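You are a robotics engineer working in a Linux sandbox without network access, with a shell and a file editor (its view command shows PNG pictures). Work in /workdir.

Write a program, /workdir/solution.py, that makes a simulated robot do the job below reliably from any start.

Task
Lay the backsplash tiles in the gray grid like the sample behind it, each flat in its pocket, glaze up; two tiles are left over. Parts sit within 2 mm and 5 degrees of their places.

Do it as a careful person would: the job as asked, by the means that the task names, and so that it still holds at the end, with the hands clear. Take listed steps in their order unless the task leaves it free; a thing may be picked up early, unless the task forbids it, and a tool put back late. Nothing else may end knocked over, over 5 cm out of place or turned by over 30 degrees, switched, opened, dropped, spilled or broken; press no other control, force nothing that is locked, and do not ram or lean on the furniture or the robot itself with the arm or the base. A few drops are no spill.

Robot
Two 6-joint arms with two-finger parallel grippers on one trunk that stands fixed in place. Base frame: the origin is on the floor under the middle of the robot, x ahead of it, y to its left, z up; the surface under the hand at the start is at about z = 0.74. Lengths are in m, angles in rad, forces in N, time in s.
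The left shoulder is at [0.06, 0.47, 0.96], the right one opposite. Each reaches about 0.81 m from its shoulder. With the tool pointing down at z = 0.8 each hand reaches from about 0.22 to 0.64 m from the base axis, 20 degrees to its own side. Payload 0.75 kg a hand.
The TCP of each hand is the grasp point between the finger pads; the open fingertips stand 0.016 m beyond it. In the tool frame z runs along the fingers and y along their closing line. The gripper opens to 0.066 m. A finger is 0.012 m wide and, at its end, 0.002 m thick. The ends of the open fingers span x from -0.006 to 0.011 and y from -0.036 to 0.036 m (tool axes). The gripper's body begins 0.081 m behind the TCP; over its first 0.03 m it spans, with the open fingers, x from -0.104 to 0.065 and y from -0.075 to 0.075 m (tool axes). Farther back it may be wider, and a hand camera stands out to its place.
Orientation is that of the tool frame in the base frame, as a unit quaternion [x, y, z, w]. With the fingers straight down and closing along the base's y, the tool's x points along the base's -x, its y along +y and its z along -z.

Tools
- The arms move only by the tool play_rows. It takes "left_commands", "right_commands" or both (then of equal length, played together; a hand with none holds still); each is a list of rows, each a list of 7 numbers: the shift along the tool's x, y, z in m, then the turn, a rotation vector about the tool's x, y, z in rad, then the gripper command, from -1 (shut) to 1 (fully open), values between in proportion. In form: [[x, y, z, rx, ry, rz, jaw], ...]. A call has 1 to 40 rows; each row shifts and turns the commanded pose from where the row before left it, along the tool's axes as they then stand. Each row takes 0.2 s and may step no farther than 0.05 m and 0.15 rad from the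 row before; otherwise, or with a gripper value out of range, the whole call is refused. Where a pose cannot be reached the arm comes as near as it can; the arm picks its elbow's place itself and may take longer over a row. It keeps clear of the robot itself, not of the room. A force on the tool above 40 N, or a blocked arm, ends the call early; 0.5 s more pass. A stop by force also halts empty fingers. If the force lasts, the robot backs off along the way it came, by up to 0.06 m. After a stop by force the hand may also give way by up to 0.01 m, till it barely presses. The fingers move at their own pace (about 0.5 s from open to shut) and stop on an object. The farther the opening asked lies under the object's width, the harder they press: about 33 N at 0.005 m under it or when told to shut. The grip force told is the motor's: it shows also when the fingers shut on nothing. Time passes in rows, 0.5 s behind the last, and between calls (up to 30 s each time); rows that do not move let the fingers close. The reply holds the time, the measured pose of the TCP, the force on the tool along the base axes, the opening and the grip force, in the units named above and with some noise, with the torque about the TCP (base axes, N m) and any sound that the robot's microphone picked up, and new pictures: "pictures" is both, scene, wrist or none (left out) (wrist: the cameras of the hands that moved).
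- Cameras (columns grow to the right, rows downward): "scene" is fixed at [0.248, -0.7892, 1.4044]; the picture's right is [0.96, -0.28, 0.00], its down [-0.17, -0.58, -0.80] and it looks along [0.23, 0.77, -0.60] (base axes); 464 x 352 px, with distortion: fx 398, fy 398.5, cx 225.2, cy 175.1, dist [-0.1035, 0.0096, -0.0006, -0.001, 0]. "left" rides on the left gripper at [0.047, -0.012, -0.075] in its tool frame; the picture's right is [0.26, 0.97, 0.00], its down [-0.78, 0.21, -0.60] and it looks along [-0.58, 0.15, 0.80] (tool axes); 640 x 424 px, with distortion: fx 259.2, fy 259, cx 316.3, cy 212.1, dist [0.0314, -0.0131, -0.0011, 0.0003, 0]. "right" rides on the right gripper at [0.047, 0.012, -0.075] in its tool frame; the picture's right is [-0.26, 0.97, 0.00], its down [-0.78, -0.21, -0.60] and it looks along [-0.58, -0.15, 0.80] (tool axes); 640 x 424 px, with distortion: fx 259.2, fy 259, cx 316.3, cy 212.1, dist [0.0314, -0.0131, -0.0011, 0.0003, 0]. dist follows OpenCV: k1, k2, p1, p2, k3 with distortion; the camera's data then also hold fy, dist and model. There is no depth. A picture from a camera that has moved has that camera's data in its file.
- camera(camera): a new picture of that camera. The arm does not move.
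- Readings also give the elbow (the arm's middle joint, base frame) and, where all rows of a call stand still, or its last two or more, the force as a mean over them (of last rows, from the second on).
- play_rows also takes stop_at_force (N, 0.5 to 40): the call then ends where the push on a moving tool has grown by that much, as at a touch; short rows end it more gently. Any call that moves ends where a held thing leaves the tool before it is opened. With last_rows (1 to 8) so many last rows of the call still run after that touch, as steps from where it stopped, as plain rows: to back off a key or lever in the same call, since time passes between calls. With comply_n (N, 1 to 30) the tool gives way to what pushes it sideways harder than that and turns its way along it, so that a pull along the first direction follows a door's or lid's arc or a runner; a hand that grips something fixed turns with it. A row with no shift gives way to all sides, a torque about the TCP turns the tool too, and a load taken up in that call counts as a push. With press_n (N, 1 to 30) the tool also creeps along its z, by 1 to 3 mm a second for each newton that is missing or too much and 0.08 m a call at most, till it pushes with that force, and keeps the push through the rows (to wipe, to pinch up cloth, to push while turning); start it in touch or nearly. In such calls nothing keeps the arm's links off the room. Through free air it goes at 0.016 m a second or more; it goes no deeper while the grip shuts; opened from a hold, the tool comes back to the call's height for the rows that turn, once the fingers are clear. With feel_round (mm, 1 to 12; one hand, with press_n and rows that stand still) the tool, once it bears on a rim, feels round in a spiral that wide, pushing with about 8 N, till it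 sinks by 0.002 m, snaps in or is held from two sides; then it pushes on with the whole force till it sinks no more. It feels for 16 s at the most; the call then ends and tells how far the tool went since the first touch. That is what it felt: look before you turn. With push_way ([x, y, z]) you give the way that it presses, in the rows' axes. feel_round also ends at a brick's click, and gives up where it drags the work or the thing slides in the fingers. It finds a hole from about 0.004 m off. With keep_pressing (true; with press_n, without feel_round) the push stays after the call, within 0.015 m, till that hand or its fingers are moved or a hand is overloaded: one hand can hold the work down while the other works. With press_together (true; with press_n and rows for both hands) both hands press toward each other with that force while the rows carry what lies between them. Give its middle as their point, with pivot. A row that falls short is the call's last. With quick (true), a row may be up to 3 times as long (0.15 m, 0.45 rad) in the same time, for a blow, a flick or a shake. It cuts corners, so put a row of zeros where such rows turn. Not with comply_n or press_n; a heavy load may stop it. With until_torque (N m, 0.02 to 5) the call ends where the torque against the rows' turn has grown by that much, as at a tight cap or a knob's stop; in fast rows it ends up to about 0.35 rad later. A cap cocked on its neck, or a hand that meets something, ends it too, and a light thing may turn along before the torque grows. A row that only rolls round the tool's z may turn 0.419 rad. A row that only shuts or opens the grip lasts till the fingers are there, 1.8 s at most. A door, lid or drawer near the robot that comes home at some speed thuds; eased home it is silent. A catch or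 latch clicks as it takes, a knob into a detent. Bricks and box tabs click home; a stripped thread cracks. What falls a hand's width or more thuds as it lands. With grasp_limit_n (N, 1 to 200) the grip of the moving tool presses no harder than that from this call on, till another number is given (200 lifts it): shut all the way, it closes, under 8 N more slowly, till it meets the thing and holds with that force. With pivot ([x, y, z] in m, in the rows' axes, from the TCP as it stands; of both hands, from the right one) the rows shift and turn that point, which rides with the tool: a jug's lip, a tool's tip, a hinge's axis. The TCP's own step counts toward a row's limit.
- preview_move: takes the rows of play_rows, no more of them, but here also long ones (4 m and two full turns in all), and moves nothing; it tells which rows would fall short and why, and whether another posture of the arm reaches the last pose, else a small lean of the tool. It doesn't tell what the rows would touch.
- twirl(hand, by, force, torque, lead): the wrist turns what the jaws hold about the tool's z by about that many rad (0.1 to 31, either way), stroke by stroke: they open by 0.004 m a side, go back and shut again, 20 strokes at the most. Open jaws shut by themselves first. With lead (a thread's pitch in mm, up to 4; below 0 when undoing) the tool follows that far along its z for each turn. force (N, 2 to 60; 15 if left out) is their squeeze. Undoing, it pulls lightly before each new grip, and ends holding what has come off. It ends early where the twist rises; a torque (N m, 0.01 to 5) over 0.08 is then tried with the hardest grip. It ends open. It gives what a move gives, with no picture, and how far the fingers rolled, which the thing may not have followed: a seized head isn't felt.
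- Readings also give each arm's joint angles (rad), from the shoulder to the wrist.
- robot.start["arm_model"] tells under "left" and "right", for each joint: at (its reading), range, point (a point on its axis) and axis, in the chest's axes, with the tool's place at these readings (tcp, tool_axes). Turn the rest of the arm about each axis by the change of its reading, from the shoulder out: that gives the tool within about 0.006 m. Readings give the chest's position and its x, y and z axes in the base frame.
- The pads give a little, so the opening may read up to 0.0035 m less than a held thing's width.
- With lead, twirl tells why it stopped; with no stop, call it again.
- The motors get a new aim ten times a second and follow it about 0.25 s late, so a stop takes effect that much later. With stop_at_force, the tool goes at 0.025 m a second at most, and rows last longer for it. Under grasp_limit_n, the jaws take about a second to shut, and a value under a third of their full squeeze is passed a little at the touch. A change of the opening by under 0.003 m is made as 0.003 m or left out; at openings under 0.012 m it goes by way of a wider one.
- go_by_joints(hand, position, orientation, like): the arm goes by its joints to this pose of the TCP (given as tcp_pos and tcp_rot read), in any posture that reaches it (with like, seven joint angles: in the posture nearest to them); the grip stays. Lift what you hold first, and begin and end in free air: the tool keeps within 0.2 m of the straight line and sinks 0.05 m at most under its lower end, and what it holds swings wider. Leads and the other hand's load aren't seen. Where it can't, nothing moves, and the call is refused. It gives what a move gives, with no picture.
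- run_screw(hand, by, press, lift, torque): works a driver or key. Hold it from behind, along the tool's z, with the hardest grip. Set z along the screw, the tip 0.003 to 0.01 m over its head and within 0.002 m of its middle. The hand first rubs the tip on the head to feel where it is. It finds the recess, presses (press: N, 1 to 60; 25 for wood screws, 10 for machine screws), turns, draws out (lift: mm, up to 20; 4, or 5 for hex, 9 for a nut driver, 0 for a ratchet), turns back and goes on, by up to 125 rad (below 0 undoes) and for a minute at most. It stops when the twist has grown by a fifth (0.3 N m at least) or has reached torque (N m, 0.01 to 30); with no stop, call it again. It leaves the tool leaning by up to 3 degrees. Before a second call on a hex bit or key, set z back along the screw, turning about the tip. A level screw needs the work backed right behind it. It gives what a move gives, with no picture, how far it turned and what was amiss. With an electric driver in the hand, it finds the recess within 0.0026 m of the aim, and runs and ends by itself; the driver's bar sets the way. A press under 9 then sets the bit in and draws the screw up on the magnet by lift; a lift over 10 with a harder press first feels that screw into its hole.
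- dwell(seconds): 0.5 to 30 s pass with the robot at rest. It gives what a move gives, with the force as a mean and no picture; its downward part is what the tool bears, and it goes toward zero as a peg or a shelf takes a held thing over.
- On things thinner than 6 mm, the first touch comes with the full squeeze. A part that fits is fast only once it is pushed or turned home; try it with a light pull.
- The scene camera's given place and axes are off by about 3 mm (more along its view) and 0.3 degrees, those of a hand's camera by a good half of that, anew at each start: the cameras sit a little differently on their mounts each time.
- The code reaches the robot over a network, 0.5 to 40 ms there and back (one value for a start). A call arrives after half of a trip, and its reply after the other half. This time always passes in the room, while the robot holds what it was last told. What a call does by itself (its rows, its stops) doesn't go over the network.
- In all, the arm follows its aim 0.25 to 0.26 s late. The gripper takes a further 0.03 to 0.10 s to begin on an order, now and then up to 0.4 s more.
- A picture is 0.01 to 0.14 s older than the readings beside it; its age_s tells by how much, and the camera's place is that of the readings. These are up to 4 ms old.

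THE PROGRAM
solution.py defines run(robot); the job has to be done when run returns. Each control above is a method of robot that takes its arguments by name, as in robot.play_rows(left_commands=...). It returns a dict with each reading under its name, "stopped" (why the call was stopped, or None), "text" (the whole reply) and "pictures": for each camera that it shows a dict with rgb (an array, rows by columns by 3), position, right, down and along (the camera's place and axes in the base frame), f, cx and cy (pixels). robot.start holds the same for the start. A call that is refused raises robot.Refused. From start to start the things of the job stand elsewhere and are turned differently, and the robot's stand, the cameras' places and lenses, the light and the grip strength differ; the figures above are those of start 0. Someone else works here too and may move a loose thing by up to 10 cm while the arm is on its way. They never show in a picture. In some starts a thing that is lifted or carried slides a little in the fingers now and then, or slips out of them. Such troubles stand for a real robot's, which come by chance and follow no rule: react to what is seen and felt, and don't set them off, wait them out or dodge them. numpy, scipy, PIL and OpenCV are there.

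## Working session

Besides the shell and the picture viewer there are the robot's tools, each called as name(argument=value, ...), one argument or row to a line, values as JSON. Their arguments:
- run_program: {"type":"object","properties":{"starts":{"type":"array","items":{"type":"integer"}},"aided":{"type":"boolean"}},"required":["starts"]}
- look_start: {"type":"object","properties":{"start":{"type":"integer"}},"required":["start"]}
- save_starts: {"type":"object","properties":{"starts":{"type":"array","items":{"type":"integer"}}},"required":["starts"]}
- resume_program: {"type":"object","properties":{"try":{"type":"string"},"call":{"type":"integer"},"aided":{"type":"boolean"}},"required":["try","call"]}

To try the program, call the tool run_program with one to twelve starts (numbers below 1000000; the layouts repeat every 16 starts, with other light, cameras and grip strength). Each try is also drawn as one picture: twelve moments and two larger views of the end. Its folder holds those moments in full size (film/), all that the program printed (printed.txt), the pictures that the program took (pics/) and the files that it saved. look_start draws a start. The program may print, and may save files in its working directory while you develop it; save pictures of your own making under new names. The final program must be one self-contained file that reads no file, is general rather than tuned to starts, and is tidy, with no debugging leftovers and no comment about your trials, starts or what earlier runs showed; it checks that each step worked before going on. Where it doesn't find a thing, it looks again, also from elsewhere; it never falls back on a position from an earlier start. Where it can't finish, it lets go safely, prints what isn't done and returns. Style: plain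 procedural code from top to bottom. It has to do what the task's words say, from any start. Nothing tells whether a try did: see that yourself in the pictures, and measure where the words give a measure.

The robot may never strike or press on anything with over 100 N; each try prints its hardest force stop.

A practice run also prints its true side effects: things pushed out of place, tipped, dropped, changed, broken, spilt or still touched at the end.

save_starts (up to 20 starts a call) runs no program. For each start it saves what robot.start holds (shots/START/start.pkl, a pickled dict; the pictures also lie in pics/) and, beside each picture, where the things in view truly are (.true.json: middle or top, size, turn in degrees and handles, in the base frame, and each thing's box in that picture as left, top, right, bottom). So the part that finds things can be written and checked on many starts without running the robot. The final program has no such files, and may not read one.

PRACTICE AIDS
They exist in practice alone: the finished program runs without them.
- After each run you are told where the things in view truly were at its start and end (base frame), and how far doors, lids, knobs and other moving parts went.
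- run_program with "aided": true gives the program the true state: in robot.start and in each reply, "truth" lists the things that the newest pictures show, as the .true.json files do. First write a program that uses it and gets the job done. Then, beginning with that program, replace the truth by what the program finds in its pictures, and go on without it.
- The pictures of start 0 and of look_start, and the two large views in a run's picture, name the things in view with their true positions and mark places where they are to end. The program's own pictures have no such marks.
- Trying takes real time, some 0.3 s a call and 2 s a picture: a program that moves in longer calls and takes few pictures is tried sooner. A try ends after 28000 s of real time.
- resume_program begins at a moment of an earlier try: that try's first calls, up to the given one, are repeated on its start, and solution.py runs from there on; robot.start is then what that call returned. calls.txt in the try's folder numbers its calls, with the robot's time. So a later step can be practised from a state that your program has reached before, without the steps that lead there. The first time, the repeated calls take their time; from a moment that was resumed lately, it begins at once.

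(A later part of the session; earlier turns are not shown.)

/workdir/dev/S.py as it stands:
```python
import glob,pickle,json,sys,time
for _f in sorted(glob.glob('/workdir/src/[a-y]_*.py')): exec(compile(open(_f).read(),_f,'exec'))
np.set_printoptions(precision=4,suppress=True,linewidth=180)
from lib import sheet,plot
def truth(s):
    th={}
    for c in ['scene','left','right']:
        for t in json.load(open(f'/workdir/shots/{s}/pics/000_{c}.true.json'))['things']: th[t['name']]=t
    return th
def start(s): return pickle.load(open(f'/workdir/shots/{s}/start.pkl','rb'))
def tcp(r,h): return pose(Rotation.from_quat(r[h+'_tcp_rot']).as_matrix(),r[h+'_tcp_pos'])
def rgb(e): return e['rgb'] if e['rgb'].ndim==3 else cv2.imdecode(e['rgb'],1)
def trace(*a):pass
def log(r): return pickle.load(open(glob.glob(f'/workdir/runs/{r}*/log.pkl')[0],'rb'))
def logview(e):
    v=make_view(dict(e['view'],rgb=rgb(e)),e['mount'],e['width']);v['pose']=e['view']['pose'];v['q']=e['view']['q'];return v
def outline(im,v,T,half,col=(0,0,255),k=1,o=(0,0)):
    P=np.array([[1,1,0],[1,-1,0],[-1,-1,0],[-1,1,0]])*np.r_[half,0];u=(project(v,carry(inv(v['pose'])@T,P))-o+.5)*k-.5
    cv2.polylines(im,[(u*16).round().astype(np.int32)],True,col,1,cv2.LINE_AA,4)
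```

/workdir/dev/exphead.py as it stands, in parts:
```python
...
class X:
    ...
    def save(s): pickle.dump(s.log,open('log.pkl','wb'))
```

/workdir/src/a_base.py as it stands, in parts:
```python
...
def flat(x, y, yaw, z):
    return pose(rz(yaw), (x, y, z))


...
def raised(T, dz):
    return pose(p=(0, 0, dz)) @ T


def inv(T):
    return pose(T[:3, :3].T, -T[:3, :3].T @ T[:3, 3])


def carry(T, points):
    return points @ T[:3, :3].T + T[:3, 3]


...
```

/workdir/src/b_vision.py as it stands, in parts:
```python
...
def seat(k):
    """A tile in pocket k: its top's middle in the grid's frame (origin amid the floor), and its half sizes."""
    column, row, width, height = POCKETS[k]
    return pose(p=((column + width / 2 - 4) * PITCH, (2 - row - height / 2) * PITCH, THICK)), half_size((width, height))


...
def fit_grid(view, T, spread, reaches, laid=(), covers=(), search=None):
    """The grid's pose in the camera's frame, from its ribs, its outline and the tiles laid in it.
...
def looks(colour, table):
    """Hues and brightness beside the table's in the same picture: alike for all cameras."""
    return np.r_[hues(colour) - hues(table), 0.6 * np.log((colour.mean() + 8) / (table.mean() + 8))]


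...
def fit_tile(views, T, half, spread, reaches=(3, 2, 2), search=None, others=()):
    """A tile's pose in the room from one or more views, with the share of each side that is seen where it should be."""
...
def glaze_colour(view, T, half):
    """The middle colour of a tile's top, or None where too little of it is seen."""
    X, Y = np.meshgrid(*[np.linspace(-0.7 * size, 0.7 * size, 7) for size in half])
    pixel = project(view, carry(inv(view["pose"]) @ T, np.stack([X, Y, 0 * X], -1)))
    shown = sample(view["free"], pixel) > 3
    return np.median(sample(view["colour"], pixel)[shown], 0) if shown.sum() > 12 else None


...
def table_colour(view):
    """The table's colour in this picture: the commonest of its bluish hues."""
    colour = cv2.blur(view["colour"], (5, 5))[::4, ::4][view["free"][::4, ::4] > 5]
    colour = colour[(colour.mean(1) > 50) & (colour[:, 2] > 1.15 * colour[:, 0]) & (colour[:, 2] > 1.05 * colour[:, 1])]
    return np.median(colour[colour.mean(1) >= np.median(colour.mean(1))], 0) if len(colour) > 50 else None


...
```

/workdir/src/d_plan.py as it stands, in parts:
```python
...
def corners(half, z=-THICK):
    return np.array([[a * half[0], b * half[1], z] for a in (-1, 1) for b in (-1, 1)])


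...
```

```bash
cd /workdir/dev; cat > t22.py <<'E'
from S import *
np.set_printoptions(precision=2,suppress=True,linewidth=200)
NAMES=['large cream','short brown','square teal','short black','square white','short white','square black','short teal','small yellow','long brown','small teal','small cream']
def tpose(t): return flat(*t['centre'][:2],np.radians(t['yaw']),t['centre'][2])
D=[]
for r in sys.argv[1:]:
  L=log(r);i=0
  while i<len(L)-1:
    if L[i]['fn']=='see_seat' and L[i+1]['fn']=='see_seat':
        e=L[i];own=[k for k in e['laid'] if k not in next((x['laid'] for x in L[i::-1] if x['fn']=='sight_pocket'))][0]
        vs=[]
        for j in(i,i+1):
            v=logview(L[j]);eye=inv(v['pose']);G=L[min(j+1,len(L)-1)]['G']
            f=fit_grid(v,eye@G,[.004,.004,.0024,.003,.003,.012],(2,1.5,1.5),[k for k in e['laid'] if k!=own],[(eye@G@seat(own)[0],seat(own)[1]+.002)],26)
            vs.append(dict(L[j],gp=inv(f['pose'])))
        D.append(dict(run=r,i=i,own=own,laid=e['laid'],vs=[{k:v[k] for k in('rgb','view','mount','width','gp')} for v in vs],z={k:e['truth'][NAMES[k]+' tile']['centre'][2] for k in e['laid']},looks={t['pocket']:t['looks'] for t in e['tiles']}));i+=1
    i+=1
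pickle.dump(D,open('/tmp/seat.pkl','wb'));print(len(D))
E
python t22.py 016_start{2,5,7,8,10,11,13,14,15}; cat > t23.py <<'E'
from S import *
np.set_printoptions(precision=2,suppress=True,linewidth=200)
D=pickle.load(open('/tmp/seat.pkl','rb'));R=[]
for d in D:
    V=[dict(logview(e),pose=e['gp']) for e in d['vs']]
    for k in d['laid']:
        middle,half=seat(k)
        gap=(abs((middle[:2,3]-seat(d['own'])[0][:2,3]))-half-seat(d['own'])[1]).max()
        if gap>.005:continue
        others=[(seat(j)[0],seat(j)[1]-.002) for j in d['laid'] if j!=k]
        home=fit_tile(V,middle,half,[.0003,.0003,.0003,.003,.003,.006],(2,1.5,1.5),others=others)
        free=fit_tile(V,raised(middle,.001),half,[.002,.002,.0015,.08,.08,.04],search=12,others=others)
        c=corners(half,0);oh=carry(inv(middle)@home['pose'],c)-c;of=carry(inv(middle)@free['pose'],c)-c
        col=[np.linalg.norm(looks(g,t)-d['looks'][k]) for v in V for g,t in[(glaze_colour(v,middle,half),table_colour(v))] if g is not None and t is not None]
        R.append([k==d['own'],d['z'][k]>.7585,k,home['share'],home['sides'].min(),abs(oh[:,:2]).max()*1000,free['share'],free['sides'].min(),abs(of[:,:2]).max()*1000,of[:,2].max()*1000,min(col,default=np.nan),int(d['run'][9:]),d['i']])
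R=np.array(R);np.save('/tmp/R.npy',R)
print('own bad k | hshare hmin hoff | fshare fmin foff fz | col')
print(R[R[:,1]>0])
for own in(1,0):
    m=(R[:,0]==own)&(R[:,1]==0);print(own,m.sum());print(np.nanpercentile(R[m,3:11],[0,2,10,50,90,98,100],axis=0))
m=(R[:,1]==0)&(R[:,9]>2.8)&(R[:,8]>1.3)&(R[:,6]>.6);print(R[m])
E
python t23.py
```

```text
110
own bad k | hshare hmin hoff | fshare fmin foff fz | col
[[  1.     1.     0.     0.41   0.     1.09   1.     0.65   2.6    3.98   0.03   8.   136.  ]
 [  1.     1.     0.     0.5    0.15   1.27   1.     0.65   1.97   4.05   0.03   8.   139.  ]
 [  1.     1.     0.     0.57   0.35   1.22   1.     0.69   1.99   3.95   0.03   8.   142.  ]
 [  1.     1.     0.     0.5    0.15   1.22   1.     0.65   1.95   4.17   0.04   8.   145.  ]
 [  0.     1.    10.     0.35   0.21   0.26   0.98   0.64   3.21   6.31   0.11  15.    69.  ]
 [  0.     1.    10.     0.46   0.21   0.38   0.98   0.86   1.54   4.88   0.12  15.    90.  ]]
1 106
[[0.66 0.14 0.08 0.79 0.45 0.11 0.09 0.01]
 [0.75 0.37 0.15 0.84 0.5  0.15 0.24 0.01]
 [0.87 0.53 0.27 0.88 0.57 0.34 0.47 0.02]
 [0.98 0.8  0.52 1.   0.79 0.58 1.06 0.07]
 [1.   1.   0.74 1.   1.   0.86 1.92 0.17]
 [1.   1.   0.88 1.   1.   1.19 3.62 0.35]
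 [1.   1.   1.02 1.   1.   1.32 4.45 0.43]]
0 230
[[0.66 0.   0.07 0.73 0.   0.1  0.23 0.01]
 [0.73 0.   0.14 0.83 0.   0.18 0.35 0.01]
 [0.87 0.15 0.25 0.93 0.15 0.34 0.54 0.03]
 [0.98 0.5  0.5  1.   0.5  0.57 1.1  0.07]
 [1.   0.93 0.73 1.   1.   0.86 2.12 0.19]
 [1.   1.   0.89 1.   1.   1.15 3.6  0.31]
 [1.   1.   1.06 1.   1.   1.54 5.36 0.53]]
[[  0.     0.     6.     0.98   0.3    1.06   0.73   0.1    1.54   5.36   0.02  10.   106.  ]
 [  0.     0.     6.     0.68   0.     0.59   0.84   0.     1.34   5.15   0.03  14.   128.  ]]
```

```bash
cd /workdir; ls; ls dev; wc -l src/*.py; cat src/a_base.py src/b_vision.py
```

```text
__pycache__
dev
pics
runs
shots
solution.py
src
src_old
start0
S.py
a.png
an1.py
an2.py
an3.py
b.png
c1.png
c2.png
c3.png
calls.py
camerr.py
crop.py
dbg.py
e2.py
e3.py
e4.py
e5.py
e6.py
e7.py
e8.py
exphead.py
fake.py
final.sh
fing.py
fit1.py
fmask.py
fmask2.py
hd.py
kfit.py
kfit2.py
kin.py
lib.py
m.png
m2.png
mk.sh
mont.py
ov.py
ovl.py
prof.png
prof.py
reach.py
resid.py
sc0.png
sc1.png
sc2.png
sc3.png
show.py
startposes.pkl
summ.py
t1.py
t10.py
t11.py
t12.py
t13.py
t14.py
t15.py
t16.py
t17.py
t18.py
t19.py
t2.py
t20.py
t21.py
t22.py
t23.py
t3.py
t4.py
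t5.py
t6.py
t7.py
t8.py
t9.py
tr_004_start0.pkl
tr_004_start12.pkl
track.py
tri.py
vis.py
x.py
xhead.py
  125 src/a_base.py
  459 src/b_vision.py
  251 src/c_arm.py
  219 src/d_plan.py
  203 src/e_survey.py
  402 src/f_work.py
   66 src/g_run.py
 1725 total
"""Lay the backsplash tiles in the grid like the sample."""
import cv2
import numpy as np
from scipy.optimize import least_squares, linear_sum_assignment
from scipy.spatial.transform import Rotation

# ---------------------------------------------------------------- the work
TABLE = 0.74
THICK = 0.012                       # of a tile, and of the grid's board
FLOOR = TABLE + THICK               # the pockets' floor
RIB = 0.004                         # the ribs' height
PITCH, GROUT = 0.028, 0.003
BOARD = np.array([0.124, 0.068])    # half sizes of the grid
# The grid's pockets: column, row (0 is the sample's top row), width and height in cells.
POCKETS = [(0, 0, 3, 2), (3, 0, 1, 2), (4, 0, 2, 2), (6, 0, 2, 1), (6, 1, 2, 2), (0, 2, 1, 2),
           (1, 2, 2, 2), (3, 2, 2, 1), (5, 2, 1, 1), (3, 3, 3, 1), (6, 3, 1, 1), (7, 3, 1, 1)]
SPARE = 2                           # tiles that are left over
SAMPLE_MIDDLE, SAMPLE_SLOPE = 0.069, np.radians(60)     # its mosaic's middle above the table, and its slope

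# ---------------------------------------------------------------- the robot
SIDE = {"left": 1, "right": -1}
UPPER, OFFSET, FORE, HAND = 0.3, 0.06, 0.3, 0.1997
LOW = np.array([-3.054, -1.815, 0.035, -3.054, -1.833, -3.054])
HIGH = np.array([3.054, 1.2217, 3.107, 3.054, 2.199, 3.054])
FLANGE = np.array([[0, 0, 1], [0, 1, 0], [-1, 0, 0.0]])
OPEN = 0.066
# One finger in the tool frame, y from its pad: two convex hulls, and three straight edges of its outline.
FINGER = [np.array([[10.8, 0, 16.6], [10.8, 1.2, 16.6], [1.5, 0, 16.2], [21, 5, -38], [21, 21, -38],
                    [-35, 12, -64], [-20, 5, -48], [10, 34, -64]]) / 1000,
          np.array([[28, 4, -40], [26, 34, -42], [31, 5, -54], [33, 21, -53], [25, 3.5, -64], [27, 21, -62],
                    [0, 6, -68], [0, 30, -66], [-10, 9, -50]]) / 1000]
FINGER_EDGES = np.array([[[8.73, 1.85, 16.18], [14.55, 13.42, -12.0], [1000, 1000, 0]],
                         [[8.5, 0.12, 16.53], [3.4, 0.02, 16.32], [0, -1000, 0]],
                         [[-1.8, 0.18, 13.77], [-10.72, 2.54, -12.0], [0, -1000, 0]]]) / 1000
TIP = np.array([[0.0015, 0, 0.0162], [0.0108, 0, 0.0166]])     # the two corners of a fingertip


# ---------------------------------------------------------------- geometry
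SIDES = np.array([[1.0, 0, 0], [0, 1, 0], [-1, 0, 0], [0, -1, 0]])      # a rectangle's outward normals


def rx(a):
    return np.array([[1, 0, 0], [0, np.cos(a), -np.sin(a)], [0, np.sin(a), np.cos(a)]])


def ry(a):
    return np.array([[np.cos(a), 0, np.sin(a)], [0, 1, 0], [-np.sin(a), 0, np.cos(a)]])


def rz(a):
    return np.array([[np.cos(a), -np.sin(a), 0], [np.sin(a), np.cos(a), 0], [0, 0, 1]])


def pose(R=np.eye(3), p=(0, 0, 0)):
    T = np.eye(4)
    T[:3, :3], T[:3, 3] = R, p
    return T


def flat(x, y, yaw, z):
    return pose(rz(yaw), (x, y, z))


def yaw_of(T):
    return np.arctan2(T[1, 0], T[0, 0])


def on_table(T, z):
    return flat(T[0, 3], T[1, 3], yaw_of(T), z)


def raised(T, dz):
    return pose(p=(0, 0, dz)) @ T


def inv(T):
    return pose(T[:3, :3].T, -T[:3, :3].T @ T[:3, 3])


def carry(T, points):
    return points @ T[:3, :3].T + T[:3, 3]


def twist(x):
    """The pose for a shift and a rotation vector."""
    return pose(cv2.Rodrigues(np.array(x[3:], float))[0], x[:3])


def untwist(T):
    return np.r_[T[:3, 3], Rotation.from_matrix(T[:3, :3]).as_rotvec()]


def wrap(a, period=2 * np.pi):
    return (a + period / 2) % period - period / 2


def leaning(heading, tilt):
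    """The tool's axes with its x toward heading and the fingers leaning that way by tilt."""
    return rz(heading) @ ry(-tilt) @ np.diag([1.0, -1, -1])


def shoulder(hand):
    return np.array([0.06, 0.47 * SIDE[hand], 0.96])


def forward(hand, q):
    s = SIDE[hand]
    upper = rz(-s * q[0]) @ ry(q[1])
    fore = upper @ ry(q[2] - np.pi / 2)
    R = fore @ rx(-s * q[3]) @ ry(q[4]) @ rx(-s * q[5]) @ FLANGE
    return pose(R, shoulder(hand) + upper @ [OFFSET, 0, UPPER] + FORE * fore[:, 0] + HAND * R[:, 2])


def inverse(hand, T, near=None):
    """Joint angles for a tool pose. Beyond reach they are those of the stretched arm, outside the limits."""
    s = SIDE[hand]
    w = T[:3, 3] - HAND * T[:3, 2] - shoulder(hand)
    turn, r, d, link = np.arctan2(w[1], w[0]), np.hypot(w[0], w[1]), np.linalg.norm(w), np.hypot(OFFSET, UPPER)
    rise = np.arctan2(w[2], r) + np.arccos(min(1.0, (link ** 2 + d ** 2 - FORE ** 2) / (2 * link * d)))
    lift = np.arctan2(UPPER, OFFSET) - rise
    dip = -np.arctan2(w[2] - link * np.sin(rise), r - link * np.cos(rise))
    M = (rz(turn) @ ry(dip)).T @ T[:3, :3] @ FLANGE.T
    q = np.array([-s * turn, lift, dip - lift + np.pi / 2, -s * np.arctan2(M[1, 0], -M[2, 0]),
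                  np.arccos(np.clip(M[0, 0], -1, 1)), -s * np.arctan2(M[0, 1], M[0, 2])])
    return q if near is None else near + wrap(q - near)


# ---------------------------------------------------------------- pictures
def camera_pose(picture):
    axes = np.array([picture["right"], picture["down"], picture["along"]]).T
    return pose(Rotation.from_matrix(axes).as_matrix(), picture["position"])


def project(view, points):
    """Pixels of points given in the camera's frame."""
    z = np.maximum(points[..., 2], 0.002)
    x, y = np.clip(points[..., 0] / z, -9, 9), np.clip(points[..., 1] / z, -9, 9)
    k1, k2, p1, p2, k3 = view["dist"]
    r2 = np.minimum(x * x + y * y, 2.6)
    gain = 1 + r2 * (k1 + r2 * (k2 + r2 * k3))
    return np.stack([view["f"] * (x * gain + 2 * p1 * x * y + p2 * (r2 + 2 * x * x)) + view["cx"],
                     view["fy"] * (y * gain + p1 * (r2 + 2 * y * y) + 2 * p2 * x * y) + view["cy"]], -1)


def sample(image, pixels, how=cv2.INTER_LINEAR):
    shape = pixels.shape[:-1]
    grid = np.clip(pixels, -1e4, 1e4).astype(np.float32).reshape(-1, shape[-1], 2)
    return cv2.remap(image, grid, None, how, borderMode=cv2.BORDER_CONSTANT).reshape(shape + image.shape[2:])


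def make_view(picture, mount=None, width=0.0):
    """A picture, with each pixel's distance from the fingers and the frame."""
    view = {key: picture[key] for key in ("f", "fy", "cx", "cy", "dist")}
    view["colour"] = picture["rgb"].astype(np.float32)
    view["gray"] = view["colour"].mean(2)
    view["vivid"] = view["colour"] @ np.float32([[0.33, -1, -0.5], [0.33, 0, 1], [0.33, 1, -0.5]])
    free = np.ones(view["gray"].shape, np.uint8)
    free[[0, -1]] = free[:, [0, -1]] = 0
    for hull in FINGER if mount is not None else []:
        for side in (-1, 1):
            pixels = project(view, carry(inv(mount), (hull + [0, width / 2, 0]) * [1, side, 1]))
            cv2.fillConvexPoly(free, cv2.convexHull(pixels.round().astype(np.int32)), 0)
    view["free"] = cv2.distanceTransform(free, cv2.DIST_L2, 3)
    return view


def edges_in_picture(view, T, points, along, across):
    """Edge points of a model at T in the camera's frame: their pixels, tangents and normals."""
    seen = carry(T, points)
    pixel = project(view, seen)
    tangent = project(view, carry(T, points + along * 1e-3)) - pixel
    tangent /= np.linalg.norm(tangent, axis=1, keepdims=True) + 1e-9
    normal = tangent[:, ::-1] * [1, -1]
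    normal *= np.where(((project(view, carry(T, points + across * 1e-3)) - pixel) * normal).sum(1) < 0, -1, 1)[:, None]
    return seen, pixel, tangent, normal


def profiles(image, pixel, tangent, normal, reach):
    """The image across each edge point, every half pixel from -reach to reach."""
    steps = np.arange(-reach, reach + 0.01, 0.5)
    line = pixel[:, None] + steps[None, :, None] * normal[:, None]
    return sum(sample(image, line + k * tangent[:, None], cv2.INTER_CUBIC) for k in range(-2, 3)) / 5


def rises(image, pixel, tangent, normal, reach):
    """By how much the image gets brighter along each normal, every half pixel from -reach to reach."""
    profile = profiles(image, pixel, tangent, normal, reach + 1)
    return profile[:, 4:] - profile[:, :-4]


def peaks(response, reach):
    """Place and height of the peak in each row that lies within reach of its middle, near ones preferred."""
    steps = (np.arange(response.shape[1]) - response.shape[1] // 2) / 2
    peak = (response[:, 1:-1] >= response[:, :-2]) & (response[:, 1:-1] >= response[:, 2:]) & (abs(steps[1:-1]) <= reach)
    i = 1 + np.argmax((response * np.exp(-0.5 * (steps / reach) ** 2))[:, 1:-1] * peak, 1)
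    rows = np.arange(len(response))
    a, b, c = response[rows, i - 1], response[rows, i], response[rows, i + 1]
    return steps[i] + 0.5 * np.clip(0.5 * (a - c) / np.minimum(a - 2 * b + c, -1e-6), -1, 1), b * peak[rows, i - 1]


def pixel_shifts(view, T, points, normal):
    """How far edge points move along their normals for a twist of the model in its own frame."""
    seen = carry(T, points)
    push = np.stack([((project(view, seen + e * 1e-5) - project(view, seen - e * 1e-5)) * normal).sum(1) / 2e-5
                     for e in T[:3, :3].T], 1)
    return np.hstack([push, np.cross(points, push)])


def vote(J, response, spread):
    """The twist within twice the spread that puts the most edge points on edges."""
    pull = np.sqrt(np.mean(J ** 2, 0)) * spread
    counts = np.clip((2.5 * pull).astype(int), 0, 12)
    while np.prod(2 * counts + 1) > 20000:
        counts[counts.argmax()] -= 1
    trials = np.stack(np.meshgrid(*[np.arange(-n, n + 1) * 2 / max(n, 1) for n in counts]), -1).reshape(-1, len(counts))
    response = np.pad(cv2.GaussianBlur(np.clip(response, 0, 1), (7, 1), 1.2), ((0, 0), (1, 1)))
    thin = slice(0, None, 1 + len(J) // 250)
    columns = np.clip(np.float32(2 * trials) @ np.float32(J[thin] * spread).T + response.shape[1] / 2, 0, response.shape[1] - 1)
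    score = response[thin][np.arange(columns.shape[1]), columns.astype(np.int16)].sum(1)
    return trials[np.argmax(score * (1 - 0.01 * (trials ** 2).sum(1)))] * spread


def fit_edges(measure, T, spread, reaches, search=None):
    """Move a model from T till its edges lie on those that measure(T, reach) shows.

    spread tells how far it may be from T, and ends with the spreads of any further unknowns of the model.
    search, in pixels, adds a first vote of all edges together. Returns the pose, the share and number of
    edge points that agree, and how sharply they fix the pose."""
    expected, spread = T, np.asarray(spread, float)
    prior, failed = np.diag(1 / spread ** 2), dict(pose=T, share=0.0, least=0.0, count=0, sharp=np.zeros((6, 6)))
    if search:
        J, response, weight = measure(T, search)
        if len(J) < 8:
            return failed
        T = T @ twist(vote(J[:, :6], np.clip(response, 0, 1) * weight[:, None], spread[:6]))
    for reach in reaches:
        J, response, weight = measure(T, np.ceil(reach) + 1)
        if len(J) < 8:
            return failed
        offset, height = peaks(response, reach)
        strength = np.clip(height, 0, 1) * (height > 0.25) * weight
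        back, step = np.r_[untwist(inv(T) @ expected), 0 * spread[6:]], 0 * spread
        for scale in (2 * reach, reach / 2, reach / 2, reach / 3, reach / 3):
            trust = 4 * strength / (1 + ((offset - J @ step) / scale) ** 2) ** 2
            sharp = J.T @ (J * trust[:, None])
            step = np.linalg.solve(sharp + prior, J.T @ (trust * offset) + prior @ back)
        T = T @ twist(step[:6])
    agree = (strength > 0) & (abs(offset - J @ step) < 0.8 / np.sqrt(np.minimum(weight, 1)))
    crosswise = abs(J[:, 0]) > abs(J[:, 1])
    return dict(pose=T, share=weight[agree].sum() / weight.sum(), count=agree.sum(), sharp=sharp[:6, :6] / 4, agree=agree,
                least=min(weight[agree & part].sum() / (weight[part].sum() + 0.3) for part in (crosswise, ~crosswise)))


def hidden(eye, points, tiles, margin=0.0008):
    """Which points lie behind tiles, given as (pose of the top's middle, half sizes)."""
    out = np.zeros(len(points), bool)
    for T, half in tiles:
        start, ends = carry(inv(T), eye), carry(inv(T), points)
        way = np.where(abs(ends - start) < 1e-9, 1e-9, ends - start)
        a = (np.r_[-half - margin, -THICK] - start) / way
        b = (np.r_[half + margin, margin] - start) / way
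        out |= np.minimum(a, b).max(1) < np.minimum(np.maximum(a, b).min(1), 1)
    return out


def fit_mount(views, nominal):
    """Where the camera truly sits on the hand, from the outline of the open fingers."""
    parts = np.linspace(0.05, 1, 8)[:, None]
    lines = [np.vstack([edge[:2] + [0, OPEN / 2, 0], edge[2]]) * [1, side, 1]
             for edge in FINGER_EDGES for side in (-1, 1)]
    points = np.vstack([a + parts * (b - a) for a, b, _ in lines])
    along = np.vstack([0 * parts + (b - a) / np.linalg.norm(b - a) for a, b, _ in lines])
    across = np.vstack([0 * parts + out for _, _, out in lines])
    image = np.log(np.mean([view["gray"] for view in views], 0) + 40)

    def measure(T, reach):
        _, pixel, tangent, normal = edges_in_picture(views[0], T, points, along, across)
        return (pixel_shifts(views[0], T, points, normal), rises(image, pixel, tangent, normal, reach) / 0.5,
                np.full(len(points), 2.5))

    fit = fit_edges(measure, inv(nominal), [0.002] * 3 + [0.003] * 3, (16, 12, 8, 5, 3, 2, 2))
    return inv(fit["pose"]) if fit["share"] > 0.6 else None


# ---------------------------------------------------------------- seeing the grid
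def half_size(shape):
    return (np.array(shape) * PITCH - GROUT) / 2


def seat(k):
    """A tile in pocket k: its top's middle in the grid's frame (origin amid the floor), and its half sizes."""
    column, row, width, height = POCKETS[k]
    return pose(p=((column + width / 2 - 4) * PITCH, (2 - row - height / 2) * PITCH, THICK)), half_size((width, height))


def cell_owners():
    """The pocket that each cell belongs to, with a border of -1."""
    owner = np.full((10, 6), -1)
    for k, (column, row, width, height) in enumerate(POCKETS):
        owner[column + 1:column + width + 1, row + 1:row + height + 1] = k
    return owner


def rib_points(parts):
    """Points on the ribs in the grid's frame, at these parts of each cell's side, and the ribs' directions."""
    owner, found = cell_owners(), []
    for column in range(9):
< truncated lines 405-420 >
...oints of the grid's frame, or -1."""
    cells = np.clip(np.floor([5 + points[:, 0] / PITCH, 3 - points[:, 1] / PITCH]).astype(int), 0, [[9], [5]])
    return cell_owners()[cells[0], cells[1]]


def grid_edges(eye, laid):
    """The edges of the ribs and of the board as seen from eye: points, directions, bright sides, weights.

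    A rib seen aslant is a dark band. Seen from near and right above, it is faint but for its bright ridge,
    and lost in the shade of a tile beside it."""
    across = np.cross(RIB_WAYS, [0, 0, 1.0])
    corners = RIB_POINTS[:, None] + RIB_SECTION[:, :1] * across[:, None] + RIB_SECTION[:, 1:] * [0, 0, 1.0]
    bearing = ((corners - eye) * across[:, None]).sum(2) / (eye[2] - corners[..., 2])
    each, distance = np.arange(len(corners)), np.linalg.norm(RIB_POINTS - eye, axis=1)
    steep = (abs(bearing[:, 4]) < 0.4) & (distance < 0.2)
    shaded, parts = sum(np.isin(owners_at(RIB_POINTS + 0.005 * side), laid) for side in (across, -across)) > 0, []
    for side, outermost in ((across, bearing.argmax(1)), (-across, bearing.argmin(1))):
        slant = ((eye - RIB_POINTS) * side).sum(1) / eye[2]
        shade = np.interp(slant, [-0.3, -0.05, 0.05, 0.2, 0.45, 1.3], [-0.1, 0.3, 0.28, 0, -0.15, -0.3]) / 1000
        weight = np.where(steep, np.where(slant > 0.15, 0.5, 0.15), 1)
        shown = ~shaded | ~steep & ~np.isin(owners_at(RIB_POINTS + 0.005 * side), laid)
        parts.append(((corners[each, outermost] + side * shade[:, None])[shown], RIB_WAYS[shown], side[shown], weight[shown]))
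        ridge = steep & (slant > -0.15) & ~shaded
        points = RIB_POINTS + [0, 0, RIB] + side * (0.0001 + distance[:, None] / 400)
        parts.append((points[ridge], RIB_WAYS[ridge], -side[ridge], np.full(ridge.sum(), 0.5)))
    for out in SIDES:
        way = np.cross(out, [0, 0, 1.0])
        length, reach = abs(way[:2]) @ BOARD, abs(out[:2]) @ BOARD
        places = np.arange(0.005 - length, length - 0.004, 0.005)[:, None]
        slant = max(0, (reach - eye @ out) / eye[2])
        points = out * (reach - 0.0008 * (1 + slant - np.hypot(1, slant))) + places * way
        parts.append((points, 0 * places + way, 0 * places - out, np.full(len(places), 1.0 if slant else 0.25)))
    return [np.concatenate(part) for part in zip(*parts)]


def fit_grid(view, T, spread, reaches, laid=(), covers=(), search=None):
    """The grid's pose in the camera's frame, from its ribs, its outline and the tiles laid in it.

    covers are other tiles that may hide it, in the camera's frame too."""
    def measure(T, reach):
        tiles = [(T @ seat(k)[0], seat(k)[1]) for k in laid]
        points, along, bright, weight = grid_edges(inv(T)[:3, 3], laid)
        seen, pixel, tangent, normal = edges_in_picture(view, T, points, along, bright)
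        ok = (sample(view["free"], pixel) > 5) & (seen[:, 2] > 0.02) & ~hidden(np.zeros(3), seen, [*covers, *tiles], 0.0015)
        if not ok.any():
            return [], [], []
        parts = [(pixel_shifts(view, T, points[ok], normal[ok]),
                  rises(view["gray"], pixel[ok], tangent[ok], normal[ok], reach) / 40, weight[ok])]
        for k, tile in zip(laid, tiles):
            J, response, _ = glaze_edges(view, *tile, reach, covers)
            J[:, 3:6] += np.cross(seat(k)[0][:3, 3], J[:, :3])
            parts.append((J[:, :6], response, np.full(len(J), 0.15)))
        return [np.concatenate(part) for part in zip(*parts)]

    return fit_edges(measure, T, spread, reaches, search)


def from_above(view, T, xs, ys):
    """The picture laid out on the plane z = 0 of the frame T, and where it shows that plane."""
    X, Y = np.meshgrid(xs, ys)
    seen = carry(T, np.stack([X, Y, 0 * X], -1))
    pixel = project(view, seen)
    return sample(view["colour"], pixel), (sample(view["free"], pixel) > 5) & (seen[..., 2] > 0.02)


def search_grid(view, T, span, turns, count, shades, cell=0.0025):
    """The likeliest poses of the grid within span of T, turned by one of the turns.

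    shades tells how pale the filled pockets are."""
    X, Y = np.meshgrid(np.arange(-0.14, 0.14, cell / 4), np.arange(-0.085, 0.085, cell / 4))
    pattern = ((abs(X) < BOARD[0]) & (abs(Y) < BOARD[1])).astype(np.float32)
    for point, way in zip(RIB_POINTS, RIB_WAYS):
        pattern[(abs(X - point[0]) < 0.0015 + way[0] * 0.0042) & (abs(Y - point[1]) < 0.0015 + way[1] * 0.0042)] = 0.3
    for k, shade in shades.items():
        middle, half = seat(k)
        pattern[(abs(X - middle[0, 3]) < half[0]) & (abs(Y - middle[1, 3]) < half[1])] = shade
    pattern = cv2.GaussianBlur(cv2.resize(pattern, None, fx=0.25, fy=0.25, interpolation=cv2.INTER_AREA), (0, 0), 1)
    pattern -= pattern.mean()
    ones, found = np.ones_like(pattern), []

    def match(a, b):
        return cv2.matchTemplate(a, b, cv2.TM_CCORR)

    for turn in turns:
        frame = T @ pose(rz(turn))
        colour, shown = from_above(view, frame, np.arange(-0.14 - span, 0.14 + span, cell),
                                   np.arange(-0.085 - span, 0.085 + span, cell))
        shown = shown.astype(np.float32)
        image = shown * cv2.GaussianBlur(colour.min(2) * shown / 255, (0, 0), 1) / (cv2.GaussianBlur(shown, (0, 0), 1) + 1e-6)
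        n, light, model = match(shown, ones) + 1, match(image, ones), match(shown, pattern)
        scatter = (np.maximum(match(image ** 2, ones) - light ** 2 / n, 0.01)
                   * np.maximum(match(shown, pattern ** 2) - model ** 2 / n, 0.01))
        score = (match(image, pattern) - light * model / n) / np.sqrt(scatter) * (n / pattern.size) ** 0.25
        row, column = np.unravel_index(score.argmax(), score.shape)
        found.append((score.max(), frame @ pose(p=(column * cell - span, row * cell - span, 0))))
    return [T for _, T in sorted(found, key=lambda entry: -entry[0])[:count]]


# ---------------------------------------------------------------- seeing tiles
INSET = 0.0005          # the glaze ends this far inside a tile's sides
ROUNDING = 0.001        # of its edges
SHAPES = [(1, 1), (2, 1), (2, 2), (3, 1), (3, 2)]


def hues(colour):
    """Blue against red, and green against both: these stay the same in light and shade."""
    r, g, b = np.moveaxis(np.log(colour + 8), -1, 0)
    return np.stack([b - r, 2 * g - r - b], -1)


def looks(colour, table):
    """Hues and brightness beside the table's in the same picture: alike for all cameras."""
    return np.r_[hues(colour) - hues(table), 0.6 * np.log((colour.mean() + 8) / (table.mean() + 8))]


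def tile_edges(eye, half):
    """The outline of a tile's top as seen from eye: points, directions, outward normals, sides."""
    points, along, outward, sides = [], [], [], []
    for side, out in enumerate(SIDES):
        way = np.cross(out, [0, 0, 1.0])
        length, reach = abs(way[:2]) @ half - 0.003, abs(out[:2]) @ half - INSET - ROUNDING
        parts = np.linspace(-length, length, int(6 + 200 * length))[:, None]
        rim = min(np.arctan2(eye[2], reach - eye @ out), 1.2)
        points.append(out * (reach + ROUNDING * np.sin(rim)) + parts * way + [0, 0, ROUNDING * (np.cos(rim) - 1)])
        along.append(0 * parts + way)
        outward.append(0 * parts + out)
        sides += [side] * len(parts)
    return np.vstack(points), np.vstack(along), np.vstack(outward), np.array(sides)


def glaze_edges(view, T, half, reach, others=()):
    """Where the glaze of a tile at T in the camera's frame ends, round its outline.

    Besides the twist, the outline may swell: it seems wider or narrower by the glaze and the light."""
    points, along, outward, sides = tile_edges(inv(T)[:3, 3], half)
    seen, pixel, tangent, normal = edges_in_picture(view, T, points, along, outward)
    ok = (sample(view["free"], pixel) > 4) & (seen[:, 2] > 0.02) & ~hidden(np.zeros(3), seen, others)
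    if not ok.any():
        return np.zeros((0, 7)), np.zeros((0, int(4 * reach) + 1)), sides[ok]
    profile = profiles(view["vivid"], pixel[ok], tangent[ok], normal[ok], reach + 3)
    slope = np.linalg.norm(profile[:, 8:-4] - profile[:, 4:-8], axis=2)
    strayed = np.maximum.accumulate(np.linalg.norm(profile - profile[:, :2].mean(1, keepdims=True), axis=2), 1)
    J = pixel_shifts(view, T, points[ok], normal[ok])
    return (np.c_[J, (J[:, :3] * outward[ok]).sum(1)], slope / 26 / (1 + (strayed[:, 2:-10] / 35) ** 2), sides[ok])


def fit_tile(views, T, half, spread, reaches=(3, 2, 2), search=None, others=()):
    """A tile's pose in the room from one or more views, with the share of each side that is seen where it should be."""
    last = {}

    def measure(T, reach):
        parts = [glaze_edges(view, inv(view["pose"]) @ T, half, reach,
                             [(inv(view["pose"]) @ place, size) for place, size in others]) for view in views]
        J, response, last["sides"] = [np.concatenate(part) for part in zip(*parts)]
        return J, response, np.ones(len(J))

    fit = fit_edges(measure, T, [*spread, 0.00012], reaches, search)
    fit["sides"] = np.zeros(4)
    if fit["count"]:
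        full = np.bincount(tile_edges(np.ones(3), half)[3])
        fit["sides"] = np.bincount(last["sides"][fit["agree"]], minlength=4) / full / len(views)
    return fit


def glaze_colour(view, T, half):
    """The middle colour of a tile's top, or None where too little of it is seen."""
    X, Y = np.meshgrid(*[np.linspace(-0.7 * size, 0.7 * size, 7) for size in half])
    pixel = project(view, carry(inv(view["pose"]) @ T, np.stack([X, Y, 0 * X], -1)))
    shown = sample(view["free"], pixel) > 3
    return np.median(sample(view["colour"], pixel)[shown], 0) if shown.sum() > 12 else None


def side_tint(view, T, half, table):
    """The hues of the glaze on a tile's sides, summed by their widths in pixels, and that sum of widths.

    Pale glazes differ there even where their tops are washed out."""
    eye, total = (inv(T) @ view["pose"])[:3, 3], np.zeros(3)
    for out in SIDES:
        way = np.cross(out, [0, 0, 1.0])
        middle = out * (abs(out[:2]) @ half) - [0, 0, 0.004]
        width = 0.006 * view["f"] * ((eye - middle) @ out) / ((eye - middle) ** 2).sum()
        pixel = project(view, carry(inv(view["pose"]) @ T, middle + np.linspace(-0.6, 0.6, 11)[:, None] * way * (abs(way[:2]) @ half)))
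        if width > 1.4 and (sample(view["free"], pixel) > 3).all():
            total += width * np.r_[hues(np.median(sample(view["colour"], pixel), 0)) - hues(table), 1]
    return total


def table_colour(view):
    """The table's colour in this picture: the commonest of its bluish hues."""
    colour = cv2.blur(view["colour"], (5, 5))[::4, ::4][view["free"][::4, ::4] > 5]
    colour = colour[(colour.mean(1) > 50) & (colour[:, 2] > 1.15 * colour[:, 0]) & (colour[:, 2] > 1.05 * colour[:, 1])]
    return np.median(colour[colour.mean(1) >= np.median(colour.mean(1))], 0) if len(colour) > 50 else None


def loose_tiles(view, cell=0.001):
    """Tiles that lie free on the table and are seen whole."""
    table, eye = table_colour(view), view["pose"][:3, 3]
    if table is None:
        return []
    span = min(0.38, 2 * (eye[2] - TABLE))
    xs, ys = [np.arange(max(at - span, low), at + span, cell) for at, low in zip(eye + 0.05 * view["pose"][:3, 2], (0.15, -1))]
    solid = True
    for z in (TABLE + 0.001, FLOOR):
        colour, shown = from_above(view, inv(view["pose"]) @ pose(p=(0, 0, z)), xs, ys)
        solid = solid & (np.linalg.norm(hues(cv2.blur(colour, (3, 3))) - hues(table), axis=2) > 0.22) & shown
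    solid = cv2.morphologyEx(solid.astype(np.uint8), cv2.MORPH_OPEN, np.ones((7, 7)))
    found = []
    for outline in cv2.findContours(solid, cv2.RETR_EXTERNAL, cv2.CHAIN_APPROX_NONE)[0]:
        (column, row), sizes, angle = cv2.minAreaRect(outline)
        yaw = np.radians(angle + 90 * (sizes[1] > sizes[0]))
        sizes = np.sort(sizes)[::-1] * cell
        half = min(map(half_size, SHAPES), key=lambda half: abs(2 * half - sizes).max())
        if abs(2 * half - sizes).max() > 0.011:
            continue
        T = flat(xs[0] + column * cell, ys[0] + row * cell, yaw, FLOOR)
        fit = fit_tile([view], T, half, [0.003, 0.003, 0.002, 0.005, 0.005, 0.1], (4, 3, 2, 2))
        colour = glaze_colour(view, fit["pose"], half)
        if fit["sides"].min() > 0.25 and fit["share"] > 0.6 and colour is not None:
            found.append(dict(pose=on_table(fit["pose"], FLOOR), half=half, looks=looks(colour, table),
                              tint=side_tint(view, fit["pose"], half, table), shade=colour.min() / 255,
                              weight=fit["share"] / ((T[:3, 3] - eye) ** 2).sum()))
    return found


# ---------------------------------------------------------------- seeing the sample
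def mosaic_of(stand):
    return stand @ pose(rx(SAMPLE_SLOPE), (0, 0, SAMPLE_MIDDLE))


def find_sample(view):
    """The sample's stand: where the picture is even within each tile of the mosaic and differs between them."""
    columns, rows = [part.ravel() for part in np.meshgrid(np.arange(0.27, 8, 0.5), np.arange(0.27, 4, 0.5))]
    member = np.eye(len(POCKETS), dtype=np.float32)[cell_owners()[columns.astype(int) + 1, rows.astype(int) + 1]]
    points = np.stack([columns - 4, 2 - rows, 0 * rows], 1) * PITCH
    image, eye = cv2.blur(view["colour"], (3, 3)), inv(view["pose"])
    best, spans = (0, 0.72, 0, -np.pi / 2), (0.17, 0.24, 0.65)
    for cell, turn in ((0.01, 0.13), (0.003, 0.04), (0.001, 0.015)):
        X, Y = np.meshgrid(*[at + np.arange(-span, span + 1e-6, cell) for at, span in zip(best[1:3], spans)])
        shifts = np.stack([X.ravel(), Y.ravel(), 0 * X.ravel()], 1) @ eye[:3, :3].T
        found = []
        for yaw in best[3] + np.arange(-spans[2], spans[2] + 1e-6, turn):
            pixel = project(view, (carry(eye @ mosaic_of(flat(0, 0, yaw, TABLE)), points) + shifts[:, None]).astype(np.float32))
            shown = (sample(view["free"], pixel) > 3).astype(np.float32)
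            colour = sample(image, pixel).transpose(2, 0, 1) * shown
            count, squares = shown.sum(1) + 1e-3, (colour ** 2).sum((0, 2))
            within = squares - ((colour @ member) ** 2 / (shown @ member + 1e-3)).sum((0, 2))
            overall = squares - (colour.sum(2) ** 2).sum(0) / count
            score = (overall / count + 200) / (within / count + 200) * (count > 0.6 * len(points))
            found.append((score.max(), X.ravel()[score.argmax()], Y.ravel()[score.argmax()], yaw))
        best, spans = max(found), (2 * cell, 2 * cell, 2 * turn)
    return flat(*best[1:], TABLE) if best[0] > 20 else None


def sample_colours(view, stand):
    """The sample's tiles that this view shows, by pocket: their looks, and whether they are washed out."""
    table, found = table_colour(view), {}
    for k in range(len(POCKETS)):
        middle, half = seat(k)
        colour = glaze_colour(view, mosaic_of(stand) @ raised(middle, -THICK), half * 0.8)
        if colour is not None and table is not None:
            found[k] = looks(colour, table), colour.min() > 240
    return found
```

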